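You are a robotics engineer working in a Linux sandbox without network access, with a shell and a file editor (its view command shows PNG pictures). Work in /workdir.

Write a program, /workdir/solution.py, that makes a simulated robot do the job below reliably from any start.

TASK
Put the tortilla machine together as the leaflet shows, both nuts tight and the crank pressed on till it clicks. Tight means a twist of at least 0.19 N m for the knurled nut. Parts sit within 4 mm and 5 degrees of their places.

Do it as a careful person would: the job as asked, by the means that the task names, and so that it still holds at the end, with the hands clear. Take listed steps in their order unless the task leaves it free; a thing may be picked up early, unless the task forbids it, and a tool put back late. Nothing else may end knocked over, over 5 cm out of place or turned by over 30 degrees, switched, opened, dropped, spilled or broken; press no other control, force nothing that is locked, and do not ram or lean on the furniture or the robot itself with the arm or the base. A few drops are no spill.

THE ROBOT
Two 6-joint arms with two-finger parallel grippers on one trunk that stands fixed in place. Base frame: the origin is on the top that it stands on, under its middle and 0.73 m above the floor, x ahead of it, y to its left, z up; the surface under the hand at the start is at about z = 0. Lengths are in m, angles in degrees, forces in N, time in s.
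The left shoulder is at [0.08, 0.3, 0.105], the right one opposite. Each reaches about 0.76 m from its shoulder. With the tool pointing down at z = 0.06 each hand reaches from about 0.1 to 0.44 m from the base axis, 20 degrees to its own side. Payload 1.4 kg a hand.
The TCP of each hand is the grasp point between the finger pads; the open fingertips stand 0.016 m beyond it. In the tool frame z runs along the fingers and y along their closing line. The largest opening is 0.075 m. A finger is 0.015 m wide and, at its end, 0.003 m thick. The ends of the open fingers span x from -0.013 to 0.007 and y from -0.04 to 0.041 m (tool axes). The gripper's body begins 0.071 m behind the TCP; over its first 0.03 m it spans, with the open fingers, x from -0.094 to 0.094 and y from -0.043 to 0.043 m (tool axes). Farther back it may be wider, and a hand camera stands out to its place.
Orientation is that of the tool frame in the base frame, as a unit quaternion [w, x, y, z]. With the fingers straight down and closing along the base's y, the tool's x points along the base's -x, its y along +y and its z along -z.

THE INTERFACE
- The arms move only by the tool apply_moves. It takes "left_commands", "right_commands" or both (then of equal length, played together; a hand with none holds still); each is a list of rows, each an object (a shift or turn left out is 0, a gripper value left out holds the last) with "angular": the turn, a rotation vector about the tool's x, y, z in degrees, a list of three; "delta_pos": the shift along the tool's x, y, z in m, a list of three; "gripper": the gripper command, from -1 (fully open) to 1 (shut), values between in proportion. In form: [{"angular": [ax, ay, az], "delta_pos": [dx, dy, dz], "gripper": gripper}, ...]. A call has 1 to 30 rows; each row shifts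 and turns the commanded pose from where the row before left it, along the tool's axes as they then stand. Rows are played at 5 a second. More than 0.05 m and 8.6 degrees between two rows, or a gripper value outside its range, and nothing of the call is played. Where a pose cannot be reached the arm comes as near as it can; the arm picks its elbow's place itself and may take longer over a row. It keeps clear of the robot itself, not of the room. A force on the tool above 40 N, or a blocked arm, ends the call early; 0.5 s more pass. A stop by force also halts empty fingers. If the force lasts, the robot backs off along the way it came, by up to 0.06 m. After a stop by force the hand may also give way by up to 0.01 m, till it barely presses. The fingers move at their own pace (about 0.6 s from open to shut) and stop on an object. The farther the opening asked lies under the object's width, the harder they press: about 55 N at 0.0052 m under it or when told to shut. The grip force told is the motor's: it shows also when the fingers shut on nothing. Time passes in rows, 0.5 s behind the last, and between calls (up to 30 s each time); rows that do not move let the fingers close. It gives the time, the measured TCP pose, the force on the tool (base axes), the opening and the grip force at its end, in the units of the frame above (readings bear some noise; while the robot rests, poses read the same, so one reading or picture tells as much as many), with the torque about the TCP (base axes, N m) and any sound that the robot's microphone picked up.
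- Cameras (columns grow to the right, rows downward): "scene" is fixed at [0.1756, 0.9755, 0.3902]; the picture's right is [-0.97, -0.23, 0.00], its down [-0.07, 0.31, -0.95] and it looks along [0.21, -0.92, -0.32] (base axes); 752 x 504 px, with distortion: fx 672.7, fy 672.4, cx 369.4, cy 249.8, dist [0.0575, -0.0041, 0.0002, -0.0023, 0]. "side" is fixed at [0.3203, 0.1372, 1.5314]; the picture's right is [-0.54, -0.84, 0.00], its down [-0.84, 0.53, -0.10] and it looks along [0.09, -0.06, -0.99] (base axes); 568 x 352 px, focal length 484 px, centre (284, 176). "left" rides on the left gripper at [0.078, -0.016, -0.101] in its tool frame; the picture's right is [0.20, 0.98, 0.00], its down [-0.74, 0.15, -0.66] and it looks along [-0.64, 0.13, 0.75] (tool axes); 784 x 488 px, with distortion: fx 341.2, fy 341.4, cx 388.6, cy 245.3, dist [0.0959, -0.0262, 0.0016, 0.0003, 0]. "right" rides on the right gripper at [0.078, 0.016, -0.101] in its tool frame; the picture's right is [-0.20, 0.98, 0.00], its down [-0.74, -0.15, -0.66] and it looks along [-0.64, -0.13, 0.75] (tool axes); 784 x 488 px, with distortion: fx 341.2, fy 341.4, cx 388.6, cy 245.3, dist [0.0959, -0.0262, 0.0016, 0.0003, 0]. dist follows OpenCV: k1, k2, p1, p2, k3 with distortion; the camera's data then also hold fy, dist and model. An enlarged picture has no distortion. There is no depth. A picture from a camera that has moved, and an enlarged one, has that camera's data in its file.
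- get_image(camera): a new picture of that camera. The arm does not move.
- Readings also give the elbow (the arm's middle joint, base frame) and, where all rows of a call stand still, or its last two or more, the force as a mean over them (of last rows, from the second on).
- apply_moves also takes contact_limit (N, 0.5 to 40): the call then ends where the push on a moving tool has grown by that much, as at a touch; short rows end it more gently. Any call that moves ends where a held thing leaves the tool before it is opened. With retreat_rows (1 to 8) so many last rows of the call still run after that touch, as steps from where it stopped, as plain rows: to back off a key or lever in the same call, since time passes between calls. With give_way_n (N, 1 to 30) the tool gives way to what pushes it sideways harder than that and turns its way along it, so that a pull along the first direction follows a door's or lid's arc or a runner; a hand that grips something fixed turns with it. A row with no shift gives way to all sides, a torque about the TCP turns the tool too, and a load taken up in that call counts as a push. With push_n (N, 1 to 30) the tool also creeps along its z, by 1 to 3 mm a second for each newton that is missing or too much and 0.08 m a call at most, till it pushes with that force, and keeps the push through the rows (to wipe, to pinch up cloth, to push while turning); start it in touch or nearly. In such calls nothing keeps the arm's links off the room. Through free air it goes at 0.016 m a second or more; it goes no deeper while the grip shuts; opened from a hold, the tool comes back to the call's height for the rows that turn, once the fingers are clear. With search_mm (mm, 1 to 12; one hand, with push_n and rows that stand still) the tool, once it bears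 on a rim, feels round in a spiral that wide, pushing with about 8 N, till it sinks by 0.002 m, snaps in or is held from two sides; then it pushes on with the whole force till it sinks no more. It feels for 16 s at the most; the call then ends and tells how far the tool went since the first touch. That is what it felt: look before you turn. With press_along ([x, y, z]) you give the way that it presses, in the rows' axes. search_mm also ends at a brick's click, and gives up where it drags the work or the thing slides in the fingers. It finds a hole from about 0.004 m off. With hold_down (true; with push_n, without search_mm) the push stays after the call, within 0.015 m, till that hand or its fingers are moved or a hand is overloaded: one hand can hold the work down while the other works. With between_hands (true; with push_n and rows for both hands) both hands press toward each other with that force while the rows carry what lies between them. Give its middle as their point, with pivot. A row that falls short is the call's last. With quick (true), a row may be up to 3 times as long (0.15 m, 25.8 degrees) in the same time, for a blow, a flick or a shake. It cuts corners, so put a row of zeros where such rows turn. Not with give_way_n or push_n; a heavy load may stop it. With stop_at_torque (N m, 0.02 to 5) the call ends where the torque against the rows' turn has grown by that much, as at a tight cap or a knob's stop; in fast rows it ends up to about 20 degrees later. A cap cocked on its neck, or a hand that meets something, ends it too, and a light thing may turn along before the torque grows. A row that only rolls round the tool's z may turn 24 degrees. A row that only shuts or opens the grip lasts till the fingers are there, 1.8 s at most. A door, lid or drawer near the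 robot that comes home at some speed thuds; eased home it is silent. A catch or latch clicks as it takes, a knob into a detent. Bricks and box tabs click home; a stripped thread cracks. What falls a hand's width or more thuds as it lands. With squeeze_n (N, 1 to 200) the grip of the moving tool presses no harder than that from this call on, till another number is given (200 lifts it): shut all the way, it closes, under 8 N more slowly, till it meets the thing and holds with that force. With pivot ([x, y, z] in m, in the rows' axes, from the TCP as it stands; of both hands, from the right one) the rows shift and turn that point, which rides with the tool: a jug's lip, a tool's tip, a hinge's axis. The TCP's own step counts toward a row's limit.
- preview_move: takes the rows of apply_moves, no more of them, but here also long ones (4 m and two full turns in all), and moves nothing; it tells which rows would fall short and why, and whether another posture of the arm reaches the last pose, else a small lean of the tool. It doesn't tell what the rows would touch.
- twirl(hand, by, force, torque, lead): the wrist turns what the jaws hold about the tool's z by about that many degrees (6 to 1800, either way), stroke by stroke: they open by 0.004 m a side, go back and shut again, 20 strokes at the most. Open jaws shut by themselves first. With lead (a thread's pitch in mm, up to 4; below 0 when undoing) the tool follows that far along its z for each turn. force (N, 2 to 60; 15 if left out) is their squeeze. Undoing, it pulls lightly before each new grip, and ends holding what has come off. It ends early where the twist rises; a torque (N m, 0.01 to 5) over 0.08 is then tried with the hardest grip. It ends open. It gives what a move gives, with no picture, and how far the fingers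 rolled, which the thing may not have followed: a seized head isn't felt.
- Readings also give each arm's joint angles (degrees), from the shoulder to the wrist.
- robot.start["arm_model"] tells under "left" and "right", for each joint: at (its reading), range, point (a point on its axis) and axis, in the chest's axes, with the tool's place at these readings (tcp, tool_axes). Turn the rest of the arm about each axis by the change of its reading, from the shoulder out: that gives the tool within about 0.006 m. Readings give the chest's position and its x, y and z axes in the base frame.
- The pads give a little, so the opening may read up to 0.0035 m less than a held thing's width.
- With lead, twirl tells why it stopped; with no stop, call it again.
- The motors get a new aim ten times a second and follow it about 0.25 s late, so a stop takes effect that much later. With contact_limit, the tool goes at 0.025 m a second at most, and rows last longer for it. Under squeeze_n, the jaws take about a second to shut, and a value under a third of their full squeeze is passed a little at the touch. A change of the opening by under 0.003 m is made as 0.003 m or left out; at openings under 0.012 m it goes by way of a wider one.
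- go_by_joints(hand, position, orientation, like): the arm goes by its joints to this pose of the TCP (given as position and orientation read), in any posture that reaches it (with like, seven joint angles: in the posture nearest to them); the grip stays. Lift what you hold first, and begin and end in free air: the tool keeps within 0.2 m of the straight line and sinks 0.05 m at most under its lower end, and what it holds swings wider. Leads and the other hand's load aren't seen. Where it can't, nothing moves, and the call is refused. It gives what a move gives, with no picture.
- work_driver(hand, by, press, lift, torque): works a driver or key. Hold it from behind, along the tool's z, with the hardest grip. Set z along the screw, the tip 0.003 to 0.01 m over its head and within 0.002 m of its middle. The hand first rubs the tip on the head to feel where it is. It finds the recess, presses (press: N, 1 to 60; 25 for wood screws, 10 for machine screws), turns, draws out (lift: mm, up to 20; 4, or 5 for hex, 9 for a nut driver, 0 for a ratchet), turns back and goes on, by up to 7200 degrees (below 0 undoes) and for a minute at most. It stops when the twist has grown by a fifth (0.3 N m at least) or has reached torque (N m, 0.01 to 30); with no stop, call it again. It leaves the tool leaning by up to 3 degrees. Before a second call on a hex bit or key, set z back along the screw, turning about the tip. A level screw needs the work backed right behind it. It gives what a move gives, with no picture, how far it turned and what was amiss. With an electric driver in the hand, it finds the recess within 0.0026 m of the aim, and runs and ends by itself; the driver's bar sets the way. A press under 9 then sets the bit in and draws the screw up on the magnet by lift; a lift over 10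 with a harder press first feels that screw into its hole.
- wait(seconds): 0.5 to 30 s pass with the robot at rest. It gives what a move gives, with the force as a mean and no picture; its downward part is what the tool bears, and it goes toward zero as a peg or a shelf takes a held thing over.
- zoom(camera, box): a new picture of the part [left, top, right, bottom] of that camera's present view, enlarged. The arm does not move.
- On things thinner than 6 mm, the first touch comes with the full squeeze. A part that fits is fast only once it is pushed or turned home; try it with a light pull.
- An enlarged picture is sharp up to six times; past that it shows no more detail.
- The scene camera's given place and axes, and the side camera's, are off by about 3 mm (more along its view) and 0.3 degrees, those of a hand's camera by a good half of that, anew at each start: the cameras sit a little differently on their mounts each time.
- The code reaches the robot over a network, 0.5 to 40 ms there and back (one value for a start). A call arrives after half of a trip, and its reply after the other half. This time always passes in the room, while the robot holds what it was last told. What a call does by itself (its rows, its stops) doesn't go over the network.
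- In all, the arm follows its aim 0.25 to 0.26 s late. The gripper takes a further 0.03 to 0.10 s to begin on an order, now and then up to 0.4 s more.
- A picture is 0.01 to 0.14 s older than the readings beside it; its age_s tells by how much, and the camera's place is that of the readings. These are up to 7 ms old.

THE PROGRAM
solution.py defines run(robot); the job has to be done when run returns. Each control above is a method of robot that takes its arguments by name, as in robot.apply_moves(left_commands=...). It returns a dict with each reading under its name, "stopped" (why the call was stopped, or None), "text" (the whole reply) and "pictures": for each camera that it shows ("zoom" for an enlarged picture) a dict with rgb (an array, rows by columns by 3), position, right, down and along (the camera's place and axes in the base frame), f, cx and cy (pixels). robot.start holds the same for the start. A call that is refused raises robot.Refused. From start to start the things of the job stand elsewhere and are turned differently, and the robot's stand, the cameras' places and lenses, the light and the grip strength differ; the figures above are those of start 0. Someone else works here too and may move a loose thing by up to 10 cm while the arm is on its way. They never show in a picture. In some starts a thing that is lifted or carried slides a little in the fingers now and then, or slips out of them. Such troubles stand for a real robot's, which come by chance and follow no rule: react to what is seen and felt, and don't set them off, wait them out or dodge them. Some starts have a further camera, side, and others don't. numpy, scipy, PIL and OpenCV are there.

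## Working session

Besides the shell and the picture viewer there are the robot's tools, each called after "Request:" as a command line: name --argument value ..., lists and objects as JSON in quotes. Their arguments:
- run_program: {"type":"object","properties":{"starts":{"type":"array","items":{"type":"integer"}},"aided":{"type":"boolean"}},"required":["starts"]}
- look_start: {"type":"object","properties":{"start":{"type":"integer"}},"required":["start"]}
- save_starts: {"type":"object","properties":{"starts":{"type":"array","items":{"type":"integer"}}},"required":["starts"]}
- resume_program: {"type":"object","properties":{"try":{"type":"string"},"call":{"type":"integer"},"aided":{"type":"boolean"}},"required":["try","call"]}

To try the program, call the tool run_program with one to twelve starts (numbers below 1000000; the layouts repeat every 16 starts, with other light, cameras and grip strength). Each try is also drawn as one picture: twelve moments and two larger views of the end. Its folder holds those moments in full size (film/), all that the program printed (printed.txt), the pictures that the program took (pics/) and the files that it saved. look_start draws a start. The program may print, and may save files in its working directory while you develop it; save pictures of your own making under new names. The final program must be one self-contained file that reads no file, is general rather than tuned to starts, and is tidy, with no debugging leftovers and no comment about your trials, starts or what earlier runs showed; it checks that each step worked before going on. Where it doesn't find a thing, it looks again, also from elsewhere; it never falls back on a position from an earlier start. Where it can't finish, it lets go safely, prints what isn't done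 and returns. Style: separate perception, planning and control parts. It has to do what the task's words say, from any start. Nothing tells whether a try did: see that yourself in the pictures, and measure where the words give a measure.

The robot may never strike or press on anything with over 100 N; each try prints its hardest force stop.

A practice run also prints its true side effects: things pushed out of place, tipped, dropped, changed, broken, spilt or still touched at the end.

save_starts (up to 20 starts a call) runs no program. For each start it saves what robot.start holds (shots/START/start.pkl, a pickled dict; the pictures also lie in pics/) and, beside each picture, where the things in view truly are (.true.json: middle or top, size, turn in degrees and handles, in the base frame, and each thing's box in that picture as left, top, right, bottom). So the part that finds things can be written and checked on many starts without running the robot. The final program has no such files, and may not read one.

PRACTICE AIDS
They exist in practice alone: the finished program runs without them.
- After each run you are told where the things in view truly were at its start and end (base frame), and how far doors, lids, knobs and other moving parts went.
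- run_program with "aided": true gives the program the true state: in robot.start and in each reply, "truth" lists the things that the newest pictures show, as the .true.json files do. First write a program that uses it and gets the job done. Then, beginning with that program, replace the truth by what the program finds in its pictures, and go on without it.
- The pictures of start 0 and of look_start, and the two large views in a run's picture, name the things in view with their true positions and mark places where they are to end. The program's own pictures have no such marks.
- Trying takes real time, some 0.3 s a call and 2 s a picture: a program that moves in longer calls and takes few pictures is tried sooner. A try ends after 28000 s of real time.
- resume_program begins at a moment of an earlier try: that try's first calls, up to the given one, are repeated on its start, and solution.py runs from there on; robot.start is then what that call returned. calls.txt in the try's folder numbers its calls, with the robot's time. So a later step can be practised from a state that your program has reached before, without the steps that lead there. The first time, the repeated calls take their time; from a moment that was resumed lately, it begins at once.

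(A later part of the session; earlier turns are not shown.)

View /workdir/v/a.jpg

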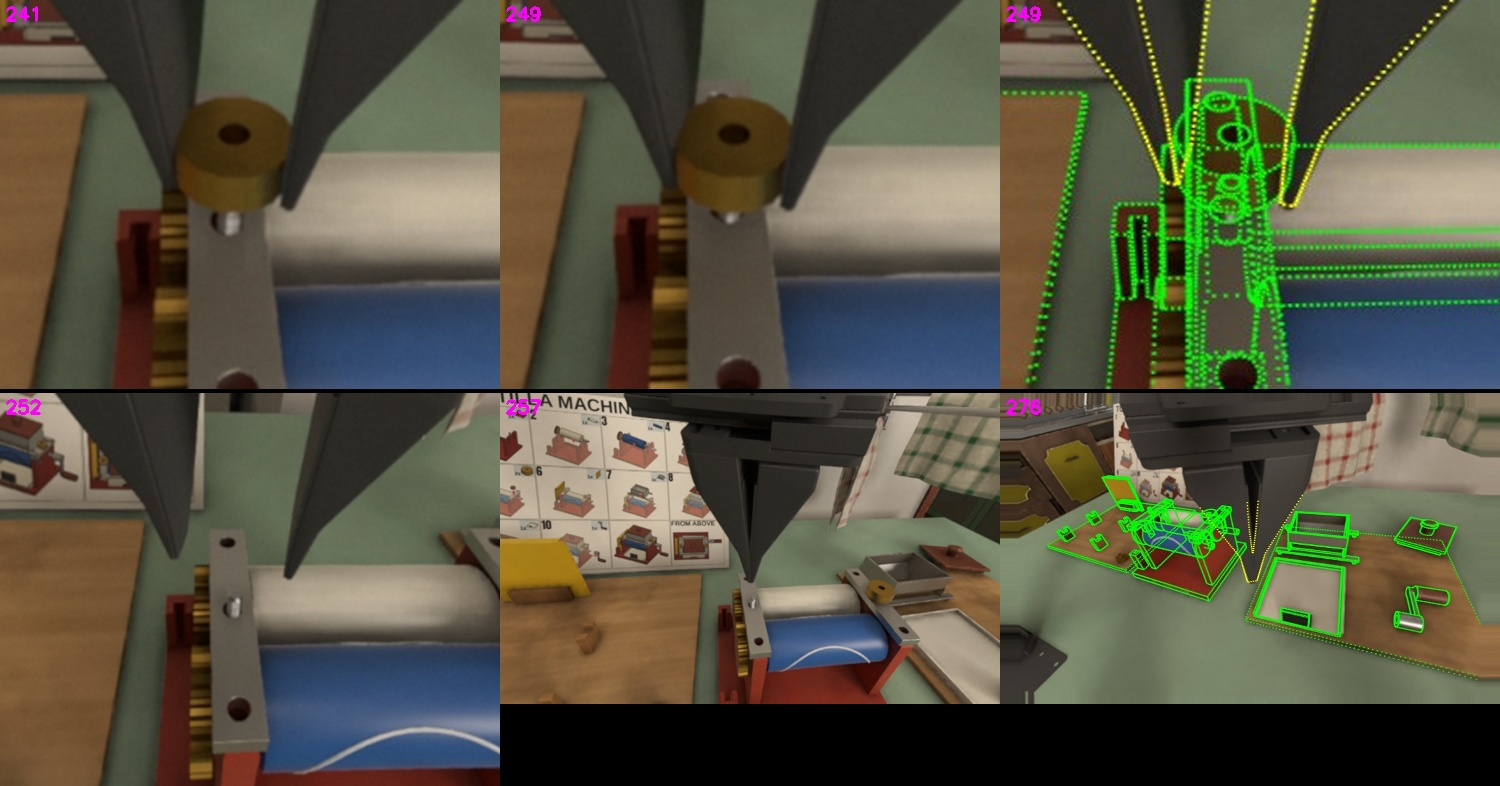

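```bash
cd /workdir && ls && wc -l src/*.py
```

```text
__pycache__
arms.pkl
build.py
chaos.py
crop.py
devrun.py
devtools.py
dl.py
dv.py
e1.py
e2.py
e3.py
e4.py
e5.py
e6.py
e7.py
ev.sh
kin0.py
lg.sh
lib0.py
m_frame.py
m_grip.py
m_p1.py
m_p2.py
m_p3.py
m_roll.py
meas.py
mont.py
ovs.py
p1.py
p2.py
p3.py
p4.py
p5.py
p6.py
p7.py
pics
replay.py
runs
sheet.py
shots
sol_020.py
sol_023.py
sol_built_027.py
sol_full.py
sol_mix.py
solution.py
src
src_025
start0
sub.py
t1.py
t10.py
t11.py
t12.py
t13.py
t14.py
t15.py
t16.py
t17.py
t18.py
t19.py
t2.py
t20.py
t21.py
t22.py
t23.py
t24.py
t25.py
t26.py
t27.py
t28.py
t29.py
t3.py
t30.py
t31.py
t32.py
t33.py
t34.py
t35.py
t36.py
t37.py
t38.py
t39.py
t4.py
t40.py
t41.py
t42.py
t43.py
t44.py
t45.py
t46.py
t47.py
t48.py
t49.py
t5.py
t6.py
t7.py
t8.py
t9.py
tab.py
truth.py
v
   230 src/a_geom.py
   168 src/b_models.py
    96 src/c_kin.py
   300 src/d_vision.py
   173 src/e_world.py
   294 src/f_sight.py
   474 src/g_plan.py
   129 src/h_control.py
   615 src/i_job.py
  2479 total
```

```bash
cd /workdir && cat src/i_job.py
```

```text
# =============================================================================
# Control: handling single parts
# =============================================================================

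class Lost(Trouble):
    """A part is not where it was believed to be."""

    def __init__(self, thing):
        super().__init__(f"the {thing.kind.name} is not where it was")
        self.thing = thing


class Jammed(Trouble):
    """A part does not go into its seat."""


class Worker:
    """Looks for parts, takes them and sets them into seats."""

    PARK = np.array([-30, -8, 92, 83, 90, 0.0])
    OUTLOOKS = np.array([[50, -19, 110, 85, 90, 0], [60, -8, 92, 83, 90, 0], [38, 6, 83, 84, 90, 0],
                         [20, -8, 92, 83, 90, 0], [5, 5, 84, 84, 90, 0], [-28, 6, 83, 84, 90, 0],
                         [-25, -19, 110, 85, 90, 0], [-25, -8, 92, 83, 90, 0]], float)
    ASIDE = np.array([9, 0, 0, 0, 8, 25.0])
    LEVEL = {"left": np.array([50, -30, 85, 68, 90, 0.0]), "right": np.array([12, -30, 85, 68, 90, 0.0])}
    MOVED, NUDGED = spread(7, 7, 2, 1, 1, 7), spread(2.5, 2.5, 0.1, 0.05, 0.05, 1)
    SLID, UNSURE = spread(5, 0.5, 5, 2, 8, 2), spread(3, 3, 5, 3, 3, 3)

    def __init__(self, robot):
        self.world = World(robot.start)
        self.sight = Sight(self.world, robot.start)
        self.hands = Hands(robot, self.world)
        self.shunned, self.grasp, self.last_seen = set(), None, np.array([0.3, 0.0, 0.0])

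    @property
    def frame(self):
        return self.world.all(FRAME)[0]

    # --- moving and looking ---

    def move(self, hand, q, opening=None):
        """Brings a hand to joint angles by a free way."""
        space, widest = Space(self.world, hand, self.world.load(hand)), max(opening or 0, self.world.tools[hand].opening)
        self.hands.travel(hand, space.path(self.hands.wish[hand], q, widest), opening)

    def go(self, hand, q, opening=None):
        """Parks the other hand, and moves this one."""
        if stride(self.hands.wish[other_hand(hand)], self.PARK) > 40 * MM:
            self.move(other_hand(hand), self.PARK)
        self.move(hand, q, opening)

    def look(self, hand, thing=None, slack=None):
        """Takes a picture; tells whether it shows the thing where it is believed to be, or within the slack."""
        view = self.sight.view(hand, self.hands.picture(hand))
        found = self.sight.track_all(hand, view, thing, slack)
        return found is not None and found.taken

    def spot(self, hand, thing, slack):
        """Looks at a thing near a hand, if need be from the other side; tells whether it was seen."""
        if self.look(hand, thing, slack):
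            return True
        other = other_hand(hand)
        before = self.hands.wish[other]
        seen = self.post_lookout(other, thing) and self.look(other, thing, slack)
        self.move(other, before)
        return seen

    def confirm(self, hand, thing, slack):
        if not self.spot(hand, thing, slack):
            raise Lost(thing)

    def outlook(self, hand, thing):
        """Brings a hand to the outlook from which it sees a thing best."""
        middle = carry(thing.pose, thing.kind.shape.centre)
        self.go(hand, min(self.OUTLOOKS, key=lambda q: blindness(self.world, hand, q, middle)), 0.0)

    def look_again(self, thing):
        """Looks at a thing from afar on either side; tells whether it was seen."""
        self.world.loosen(thing, self.UNSURE)
        seen = False
        for hand in HANDS:
            self.outlook(hand, thing)
            seen |= self.look(hand, thing)
        return seen

    def shot(self, hand, q):
        self.go(hand, q, 0.0)
        picture = self.hands.picture(hand)
        self.sight.calibrate(hand, picture)
        view = self.sight.view(hand, picture)
        self.sight.track_all(hand, view)
        return Shot(self.sight, hand, view)

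    def survey(self):
        """Looks over the whole table and finds the frame and the parts."""
        for hand, tool in self.world.tools.items():
            self.hands.travel(hand, [np.r_[tool.q[0], -2, 88, 82, 90, 0], self.PARK], 0.0)
        shots = [[self.shot(hand, q) for q in (self.LEVEL[hand], *self.OUTLOOKS)] for hand in HANDS]
        self.sight.discover_missing([shot for series in shots for shot in series[1:]])
        if not self.world.all(FRAME):
            self.sight.discover_missing([self.shot(hand, q + self.ASIDE) for hand in HANDS for q in self.OUTLOOKS])
        if not self.world.all(FRAME):
            raise Trouble("the frame is not to be seen")
        self.sight.discover_rack([series[0] for series in shots])
        if self.world.rack is None:
            self.sight.discover_rack([self.shot(hand, self.LEVEL[hand] - [18, 4, 0, 0, 0, 0]) for hand in HANDS])
        if self.sight.missing():
            self.search(self.frame.pose[:3, 3], [(16, 1.0)])

    def search(self, near, rounds=((3, 0.16), (4, 0.3), (9, 1.0))):
        """Looks for what is missing from new places; each round has so many pictures and reaches that far about a point."""
        views = [(hand, q + DICE.uniform(-1, 1, 6) * self.ASIDE) for hand in HANDS for q in self.OUTLOOKS]
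        views, shots = iter(sorted(views, key=lambda view: blindness(self.world, *view, near * [1, 1, 0]))), []
        for count, reach in rounds:
            for hand, q in sorted(itertools.islice(views, count), key=lambda view: (view[0], view[1][0])):
                if Space(self.world, hand, alone=True).room(q, 0.0) > 10 * MM:
                    shots.append(self.shot(hand, q))
            self.sight.discover_missing(shots, [np.clip([c - reach, c + reach], *ends) for c, ends in zip(near, TABLE)])
            if not self.sight.missing():
                return

    # --- taking ---

    def approach(self, thing, seat, grips=None):
        """Brings a hand near a thing and makes sure where it lies; returns the grasp."""
        for _ in range(4):
            grasp = choose_grasp(self.world, thing, seat, grips, self.shunned)
            if grasp is None:
                return None
            tool, planned = self.world.tools[grasp.hand], self.world.between(self.frame, thing)[0]
            self.go(grasp.hand, tool.joints_at(grasp.poses(tool, thing)[2]), grasp.opening)
            if not self.look(grasp.hand, thing, self.MOVED):
                raise Lost(thing)
            length, angle = gap(planned, self.world.between(self.frame, thing)[0])
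            if length < 4 * MM and angle < 6:
                break
        self.hands.glide(grasp.hand, grasp.poses(tool, thing)[1])
        if not self.look(grasp.hand, thing, self.MOVED):
            raise Lost(thing)
        return grasp

    def take(self, thing, grasp):
        """Grips a thing from near by and lifts it."""
        world, hands, hand = self.world, self.hands, grasp.hand
        tool = world.tools[hand]
        hands.settle(hand, grasp.poses(tool, thing)[1], MM, 1)
        hands.glide(hand, grasp.poses(tool, thing)[0], 4 * MM)
        hands.settle(hand, grasp.poses(tool, thing)[0], MM, 1)
        if self.sight.stand(thing.kind) is not None:
            world.attach(self.sight.stand(thing.kind), None)
        lifted = grasp.poses(tool, thing)[3]
        opening = hands.set_fingers(hand, 0.0)
        if not grasp.held_at(opening) or opening > grasp.grip.width + 2 * MM:
            self.let_go(hand, thing, grasp.grip)
            raise Lost(thing)
        off = to_twist(inverse(tool.pose) @ thing.pose @ grasp.grip.place) * [1, 0, 1, 0, 1, 0]
        world.reset(thing, from_twist(off) @ inverse(grasp.grip.place),
                    grasp.in_part_axes(spread(0.8, 0.3, 0.8, 1.2, 1.2, 1.2)), tool)
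        world.loosen(tool, Tool.REST)
        hands.bear(hand, carry(thing.place, thing.kind.shape.centre), -thing.kind.weight * EZ)
        for other in world.things:
            if other.parent is None and other is not self.frame and gap(other.pose, tool.pose)[0] < 0.3:
                world.loosen(other, in_level_axes(other.pose, self.NUDGED))
        hands.glide(hand, lifted, 5 * MM)
        self.check_hold(thing, grasp)

    def check_hold(self, thing, grasp):
        """Looks how the thing now sits in the fingers."""
        self.world.loosen(thing, grasp.in_part_axes(spread(0.3, 0.05, 0.3, 0.2, 0.4, 0.2)))
        if not grasp.held_at(self.world.tools[grasp.hand].opening):
            raise Lost(thing)
        self.spot(grasp.hand, thing, grasp.in_part_axes(self.SLID))

    # --- setting down ---

    def goal(self, thing, seat, grasp, height):
        """The tool's pose at which the thing held is that far from its seat."""
        return seat.pose(self.frame, grasp.variant, height) @ inverse(thing.place)

    def post_lookout(self, hand, thing):
        """Brings the idle hand to where its camera sees a thing from the other side; tells whether it could."""
        q = choose_lookout(self.world, hand, thing)
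        if q is not None:
            self.move(hand, q, 0.0)
        return q is not None

    def line_up(self, thing, seat, grasp, watched):
        """Brings the thing held before its seat, looking and correcting until it is in line."""
        for _ in range(3):
            self.hands.settle(grasp.hand, self.goal(thing, seat, grasp, seat.stops[-1]), 0.8 * MM, 2)
            self.check_hold(thing, grasp)
            if watched:
                self.world.loosen(self.world.tools[grasp.hand], Tool.REST / 2)
                self.look(other_hand(grasp.hand), thing)
            wanted = seat.pose(self.frame, grasp.variant, seat.stops[-1])
            aside = np.linalg.norm(np.cross((thing.pose - wanted)[:3, 3], self.frame.pose[:3, :3] @ seat.way_out))
            if mismatch(thing.kind, thing.pose, wanted) < seat.play and aside < seat.aim:
                break

    def lower(self, thing, seat, grasp, start, end):
        """Moves the thing held toward its seat; returns the height at which it came to rest."""
        tool, way = self.world.tools[grasp.hand], self.frame.pose[:3, :3] @ seat.way_out
        count = int(np.ceil((start - end) / (5 * MM)))
        for height in np.linspace(start, end, count + 1)[1:]:
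            goal = self.goal(thing, seat, grasp, height)
            self.hands.glide(grasp.hand, goal, 2.5 * MM, pressing=True)
            lag = (tool.pose[:3, 3] - goal[:3, 3]) @ way
            if lag > 2.8 * MM:
                break
        return height + lag

    def wiggle(self, thing, seat, grasp, height):
        """Presses lightly and circles until the thing sinks; tells whether it did."""
        tool, way = self.world.tools[grasp.hand], self.frame.pose[:3, :3] @ unit(seat.way_out)
        first_axis = unit(np.cross(way, [1, 0.3, 0.2]))
        pressed = self.goal(thing, seat, grasp, height - 4 * MM)
        for radius in np.array([1.5, 2.7, 4, 5.5]) * MM:
            turns = [turn(*angle * way)[:3, :3] for angle in range(0, 361, 36)]
            ring = [pose(radius * axes @ first_axis) @ pressed for axes in turns]
            self.hands.play(grasp.hand, tool.joints_at(np.array(ring + [pressed])), pressing=True)
            if (tool.pose[:3, 3] - pressed[:3, 3]) @ way < 2 * MM:
                return True
        return False

    def insert(self, thing, seat, grasp):
        """Brings the thing held from before its seat into it."""
        watched = not self.sight.saw_machine and self.post_lookout(other_hand(grasp.hand), thing)
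        for _ in range(4):
            self.line_up(thing, seat, grasp, watched)
            height = self.lower(thing, seat, grasp, seat.stops[-1], grasp.release - MM)
            for _ in range(3):
                if height < grasp.release + seat.play or not self.wiggle(thing, seat, grasp, height):
                    break
                height = self.lower(thing, seat, grasp, height - 2 * MM, grasp.release - MM)
            self.hands.relax(grasp.hand)
            self.check_hold(thing, grasp)
            if mismatch(thing.kind, thing.pose, seat.pose(self.frame, grasp.variant, grasp.release)) < seat.play + 1.5 * MM:
                return
            self.hands.glide(grasp.hand, self.goal(thing, seat, grasp, seat.stops[-1]), 4 * MM)
            watched = watched or self.post_lookout(other_hand(grasp.hand), thing)
        raise Jammed(f"the {seat.name} does not go in")

    def press(self, thing, seat, grasp):
        """Presses the thing held into its seat, ever harder, until it clicks."""
        hands, hand, clicks = self.hands, grasp.hand, self.hands.clicks
        way = self.frame.pose[:3, :3] @ seat.way_out
        q = self.world.tools[hand].joints_at(self.goal(thing, seat, grasp, -2 * MM))

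        def press_with(force):
            hands.bear(hand, thing.place[:3, 3], force * way - thing.kind.weight * EZ)
            hands.play(hand, [q] * 2, pressing=True, lead=False)

        with contextlib.suppress(Trouble):
            for hardest in range(2, 30, 2):
                press_with(hardest)
                if hands.clicks > clicks:
                    break
            for force in range(hardest - 6, 0, -6):
                press_with(force)
        hands.bear(hand, carry(thing.place, thing.kind.shape.centre), -thing.kind.weight * EZ)
        hands.relax(hand)
        if hands.clicks == clicks:
            raise Trouble(f"the {seat.name} does not click")

    def let_go(self, hand, thing, grip):
        """Opens the fingers as far as there is room, and draws the hand back."""
        tool, space = self.world.tools[hand], Space(self.world, hand, without=[thing])
        openings = [grip.width + spare * MM for spare in (11, 8, 6)]
        opening = next((wide for wide in openings if space.room(tool.q, wide) > 1.5 * MM), grip.width + 4 * MM)
        self.hands.bear(hand)
        self.hands.play(hand, [self.hands.wish[hand]] * 4, opening, pressing=True)
        self.world.loosen(tool, Tool.REST)
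        self.withdraw(hand)

    def withdraw(self, hand):
        tool = self.world.tools[hand]
        back = np.array([tool.pose @ shift(z=-step * MM) for step in (6, 12, 18, 25, 32)])
        self.hands.play(hand, tool.joints_at(leaned(tool, back, tool.pose[:3, 3], 12)))

    def bring(self, thing, seat):
        """Takes a thing and leaves it in a seat; tells whether there was a way to do so."""
        grasp = self.approach(thing, seat)
        if grasp is not None:
            self.grasp = grasp
            self.take(thing, grasp)
            self.leave(thing, seat, grasp)
        return grasp is not None

    def leave(self, thing, seat, grasp):
        """Leaves the thing held in a seat, where it drops the last bit or, on a shaft, swings down."""
        self.go(grasp.hand, self.world.tools[grasp.hand].joints_at(self.goal(thing, seat, grasp, seat.stops[0])))
        self.check_hold(thing, grasp)
        self.hands.settle(grasp.hand, self.goal(thing, seat, grasp, seat.stops[0]), 1.5 * MM, 1)
        try:
            self.insert(thing, seat, grasp)
            if seat.snaps:
                self.press(thing, seat, grasp)
        except Trouble:
< truncated lines 301-319 >
...nse):
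        self.hand, self.grip, arc = choose_stroke(hands.world, nut)
        if len(arc) < 6:
            raise Trouble("there is no room to turn the nut")
        self.hands, self.nut, self.sense, self.arc = hands, nut, sense, arc[::2 * sense]
        self.tool, self.opening = hands.world.tools[self.hand], self.grip.width + 7 * MM

    def poses(self, angles, rise=0.0):
        middle = upright(self.nut.pose, self.nut.pose[2, 3] + rise)
        return np.array([middle @ turn(z=angle) @ self.grip.place for angle in angles])

    def above(self, share=0.0):
        """Joint angles from which the hand goes down onto the nut, that share of the way along the arc."""
        start = self.poses([self.arc[int(share * (len(self.arc) - 1))]])
        return self.tool.joints_at(leaned(self.tool, start @ shift(z=-22 * MM), start[0, :3, 3], 12)[0])

    def play(self, opening, poses, **options):
        rows = self.hands.rows(self.hand, self.tool.joints_at(poses), quick=True)
        return self.hands.send(self.hand, [self.hands.finger_row(opening), *rows, {}], quick=True, **options)

    def turn(self):
        """Grips the nut and turns it; tells whether it held out against the twist for tight."""
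        return self.play(0.0, self.poses(self.arc[1:]), **({"stop_at_torque": self.TIGHT} if self.sense > 0 else {}))

    def swing_back(self, lowest):
        """Lets go of the nut and goes back over it to the start of the arc."""
        reached = np.argmin([gap(self.tool.pose, there)[1] for there in self.poses(self.arc)])
        done = self.arc[reached::-1]
        self.nut.place[2, 3] = max(self.nut.place[2, 3] - self.sense * self.PITCH * np.ptp(done) / 360, lowest)
        self.play(self.opening, np.vstack([self.poses(done[:1], 4 * MM), self.poses(done[::2], 7 * MM),
                                           *(self.poses(done[-1:], rise * MM) for rise in (7, 3.5, 1))]))
        self.hands.resume_from_reading(self.hand, 0.4)


def misfit(bars, places):
    """How far the hopper's pins would at best be off the holes of the bars, were these at those places."""
    holes = np.array([[-40, 0, 26.7], [40, 0, 26.7]]) * MM
    pins, lies = (np.vstack([carry(place, holes) for place in poses]) for poses in ([bar.home for bar in bars], places))
    return np.linalg.norm((carry(level_fit(pins, lies), pins) - lies)[:, :2], axis=1).max()


def mismatch(kind, place, wanted):
    """How far the farthest corner of a part is from where it is wanted."""
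    corners = kind.shape.corners
    return np.linalg.norm(carry(nearest_twin(kind, place, wanted), corners) - carry(wanted, corners), axis=1).max()


# =============================================================================
# Control: the leaflet's steps
# =============================================================================

class Job(Worker):
    """Puts the machine together step by step, and tries a step again when it goes wrong."""

    ASKEW, PIN_PLAY, TRIES = spread(0.5, 1, 0.1, 0.2, 0.05, 2), 0.75 * MM, 6

    def __init__(self, robot):
        super().__init__(robot)
        self.seats, self.unseen = leaflet(), None

    def spare_part(self, seat):
        """The part, not yet built in, that is easiest to bring to a seat."""
        used = [other.part for other in self.seats]
        if all(thing in used for thing in self.world.all(seat.kind)):
            self.search(self.last_seen)
        things = [thing for thing in self.world.all(seat.kind) if thing not in used]
        if not things:
            raise Trouble(f"no {seat.name} is to be seen")
        things = [thing for thing in things if gap(self.frame.pose @ seat.place, thing.pose)[0] < 30 * MM] or things
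        grasps = [choose_grasp(self.world, thing, seat) for thing in things]
        return min(((np.inf if grasp is None else grasp.cost, thing) for grasp, thing in zip(grasps, things)), key=first)

    def sits(self, thing, seat):
        """Whether a part has got into its seat, or on from there toward its home."""
        place = inverse(seat.offset()) @ self.world.between(self.frame, thing)[0]
        if thing.kind is CRANK:
            place = nearest_twin(WHITE, place, seat.place)
        start = pose(seat.way_out * seat.early[1] * (seat.way_out[2] < 1)) @ seat.place
        off = min(mismatch(thing.kind, place, blend(start, seat.home, share)) for share in np.linspace(0, 1, 30))
        return off < seat.play + 2.5 * MM

    def fit(self, seat):
        cost, thing = self.spare_part(seat)
        if not self.sits(thing, seat):
            if cost > 9 and seat.kind is not GUARD:
                self.bring(thing, lay_by(self.world, thing))
            if not self.bring(thing, seat):
                raise Trouble(f"the {seat.name} cannot be gripped where it lies")
        if not self.sits(thing, seat):
            self.look_again(thing)
        if not self.sits(thing, seat):
            raise Trouble(f"the {seat.name} does not sit right")
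        seat.part = thing

    def straighten(self, seat, aside):
        """Sets a bar straight on its wall, that far to the side, by gripping it where it should lie."""
        bar, hands = seat.part, self.hands
        along = (seat.lie() - seat.home)[0, 3]
        there = seat.only(seat.home, shift(along, aside) @ seat.home @ inverse(seat.lie()) @ bar.place, EZ)
        grasp = self.approach(bar, there)
        if grasp is None:
            return
        hands.glide(grasp.hand, there.pose(self.frame, grasp.variant) @ grasp.grip.place, 4 * MM)
        self.look(grasp.hand, bar)
        hands.settle(grasp.hand, there.pose(self.frame, grasp.variant) @ grasp.grip.place, 0.3 * MM)
        hands.set_fingers(grasp.hand, 0.0)
        self.let_go(grasp.hand, bar, grasp.grip)
        bar.place = there.place @ grasp.variant
        self.world.loosen(bar, self.ASKEW)
        self.look(grasp.hand, bar, 4 * self.ASKEW)

    def screw_down(self, seat, bar):
        """Runs a nut down its stud until it is tight, and looks from two sides how the bar then lies."""
        nut, strokes, resisted = seat.part, Strokes(self.hands, seat.part, 1), 0
        self.go(strokes.hand, strokes.above(), strokes.opening)
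        for count in range(30):
            low = (nut.place - seat.home)[2, 3] < 2.2 * MM
            if count % 3 == 0 or low and not resisted:
                self.world.loosen(bar, self.ASKEW / 4)
                self.confirm(strokes.hand, nut, spread(1, 1, 2, 2, 2, 0.1))
                self.world.loosen(nut, spread(0.05, 0.05, 0.6, 0.1, 0.1, 0.01))
            if count == 0:
                self.hands.glide(strokes.hand, strokes.poses(strokes.arc[:1], MM)[0], 5 * MM)
            resisted = resisted + 1 if strokes.turn() and low else 0
            if resisted == 2:
                break
            strokes.swing_back(seat.home[2, 3])
        else:
            raise Trouble("the nut does not get tight")
        self.let_go(strokes.hand, nut, strokes.grip)
        self.world.loosen(bar, self.ASKEW / 4)
        self.look(strokes.hand, bar, 6 * self.ASKEW)
        for share in (0.5, 1.0):
            self.move(strokes.hand, strokes.above(share))
            self.look(strokes.hand, bar)

    def slacken(self, seat):
        """Undoes a nut by about a turn."""
        strokes = Strokes(self.hands, seat.part, -1)
        self.go(strokes.hand, strokes.above(), strokes.opening)
        self.confirm(strokes.hand, seat.part, spread(1, 1, 2, 2, 2, 0.1))
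        self.hands.glide(strokes.hand, strokes.poses(strokes.arc[:1], MM)[0], 5 * MM)
        for _ in range(2):
            strokes.turn()
            strokes.swing_back(seat.home[2, 3])
        self.withdraw(strokes.hand)

    def tighten(self, seat):
        """Tightens a nut, with its bar lying so that the hopper's pins will find their holes."""
        bars = sorted((other for other in self.seats if other.kind is BAR), key=lambda bar: gap(bar.home, seat.home)[0])
        fixed, aim = any(other.done for other in self.seats if other.kind is NUT), None
        for corrections_left in (2, 1, 0):
            self.screw_down(seat, bars[0].part)
            aside = np.clip((bars[fixed].lie() - bars[fixed].home)[1, 3], -0.7 * MM, 0.7 * MM)
            places = [bars[0].lie(), bars[1].lie() if fixed else shift(y=aside) @ bars[1].home]
            if misfit(bars, places) < self.PIN_PLAY / np.sqrt(seat.tries) or not corrections_left:
                return
            drift = 0.0 if aim is None else (places[0] - bars[0].home)[1, 3] - aim
            aim = np.clip(aside * fixed - drift, -1.5 * MM, 1.5 * MM)
            self.slacken(seat)
            self.straighten(bars[0], aim)

    def push(self, seat, point, direction):
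        """Pushes a part against the stop at its home, with the shut fingers on a point (mm) of it."""
        thing, hands = seat.part, self.hands
        home = seat.only(seat.home, pose(seat.home[:3, 3], thing.place[:3, :3]), -direction)
        grasp = self.approach(thing, home, pokes(thing.kind, point, direction))
        if grasp is None:
            raise Trouble(f"there is no room to push the {seat.name}")
        hand, tool, way = grasp.hand, self.world.tools[grasp.hand], self.frame.pose[:3, :3] @ direction
        start = thing.pose @ grasp.grip.place
        length = (home.pose(self.frame, grasp.variant) - thing.pose)[:3, 3] @ way
        hands.settle(hand, pose(-4 * MM * way) @ start, MM, 1)
        for depth in np.linspace(0, length + 3 * MM, 2 + int(abs(length) / (5 * MM))):
            hands.glide(hand, pose(depth * way) @ start, 2.5 * MM, pressing=True)
            if depth - (tool.pose - start)[:3, 3] @ way > 4 * MM:
                break
        hands.relax(hand)
        pushed = pose(direction * ((tool.pose - start)[:3, 3] @ way)) @ thing.place
        self.world.reset(thing, upright(pushed, seat.home[2, 3]), spread(2, 2, 0.2, 0.2, 0.2, 1.5), self.frame)
        hands.glide(hand, pose(-5 * MM * way) @ tool.pose, 4 * MM)
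        self.withdraw(hand)
        self.confirm(hand, thing, spread(5, 5, 0.3, 0.3, 0.3, 3))
        if (seat.home - thing.place)[:3, 3] @ direction > 2.2 * MM:
            raise Trouble(f"the {seat.name} is not yet at its stop")

    def step(self, seat):
        if seat.part is None:
            self.fit(seat)
        if seat.kind is NUT:
            self.tighten(seat)
        elif seat.kind is SLIDE:
            self.push(seat, (-61.8, 0, 17), EX)

    def lose(self, thing):
        self.last_seen = thing.pose[:3, 3]
        self.world.forget(thing)
        for seat in self.seats:
            if seat.part is thing:
                seat.part, seat.done = None, False

    def free_hand(self, seat=None):
        """Gets rid of the part in the hand: at its seat once more, the next time at a lay-by, at last by feel alone."""
        grasp = self.grasp
        thing = grasp and self.world.load(grasp.hand)
        if thing is None:
            return
        if grasp.held_at(self.hands.set_fingers(grasp.hand, 0.0)):
            grasp.failures += 1
            place, put = self.way_to_leave(thing, seat if grasp.failures == 1 else None)
            if grasp.failures <= 2:
                self.leave(thing, place, put)
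                return
            self.go(grasp.hand, self.world.tools[grasp.hand].joints_at(self.goal(thing, place, put, place.stops[0])))
            self.lower(thing, place, put, place.stops[0], 0.0)
            self.let_go(grasp.hand, thing, grasp.grip)
        self.hands.bear(grasp.hand)
        if seat and seat.kind is thing.kind and gap(seat.pose(self.frame, grasp.variant), thing.pose)[0] < 40 * MM:
            self.world.reset(thing, seat.offset() @ seat.place @ grasp.variant, World.FLOOR, self.frame)
            self.unseen = thing
        else:
            self.lose(thing)

    def way_to_leave(self, thing, seat):
        """The seat, or else a lay-by, that the part held can be brought to, and how."""
        put = seat and seat.kind is thing.kind and choose_put(self.world, thing, seat, self.grasp)
        if put:
            return seat, put
        self.shunned.add((self.grasp.hand, self.grasp.grip))
        for stand in (self.sight.stand(thing.kind) if self.grasp.failures <= 2 else None, None):
            place = lay_by(self.world, thing, stand)
            put = choose_put(self.world, thing, place, self.grasp)
            if put is not None:
                return place, put
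        raise Trouble(f"there is no place to set the {thing.kind.name} down")

    def attempt(self, seat):
        """Tries one step once, after clearing up what the last try left behind."""
        seat.tries += 1
        try:
            self.free_hand(seat)
            if self.unseen is not None and not (self.unseen.parent is self.frame and self.look_again(self.unseen)):
                self.lose(self.unseen)
            self.unseen = None
            if seat is self.next_seat():
                self.step(seat)
                seat.done = True
        except (Trouble, np.linalg.LinAlgError) as trouble:
            print(f"{seat.name}: {trouble}")
            if isinstance(trouble, Lost) and not isinstance(trouble.thing.parent, Tool):
                self.unseen = trouble.thing
            elif isinstance(trouble, Jammed) and seat.kind is HOPPER and self.grasp.failures == 1:
                for other in self.seats:
                    other.done &= other.kind is not NUT

    def next_seat(self):
        return next((seat for seat in self.seats if not seat.done), None)

    def assemble(self):
        """Works on the first step that is not done, until all are or one has been tried too often."""
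        while self.next_seat() is not None and self.next_seat().tries < self.TRIES:
            self.attempt(self.next_seat())
        return self.next_seat() is None

    def inspect(self):
        """Looks at the machine from both sides and notes the parts that have left their seats."""
        for seat in self.seats:
            self.world.loosen(seat.part, spread(1, 1, 1, 0.5, 0.5, 0.5))
        for hand in HANDS:
            self.outlook(hand, self.frame)
            self.look(hand)
        for seat in self.seats:
            seat.done = self.sits(seat.part, seat)

    def finish(self):
        """Sets down what a hand still holds and takes both hands clear."""
        for action in [self.free_hand] * 3 + [functools.partial(self.move, hand, self.PARK) for hand in HANDS]:
            try:
                action()
            except Trouble as trouble:
                print(trouble)

    def carry_out(self):
        """Does the whole job; returns the names of the parts that are not in place."""
        try:
            self.survey()
            if self.assemble():
                self.inspect()
        except Trouble as trouble:
            print(trouble)
        self.finish()
        return [seat.name for seat in self.seats if not seat.done]


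def run(robot):
    undone = Job(robot).carry_out()
    print("Not done: " + ", ".join(undone) if undone else "The tortilla machine is put together.")
```

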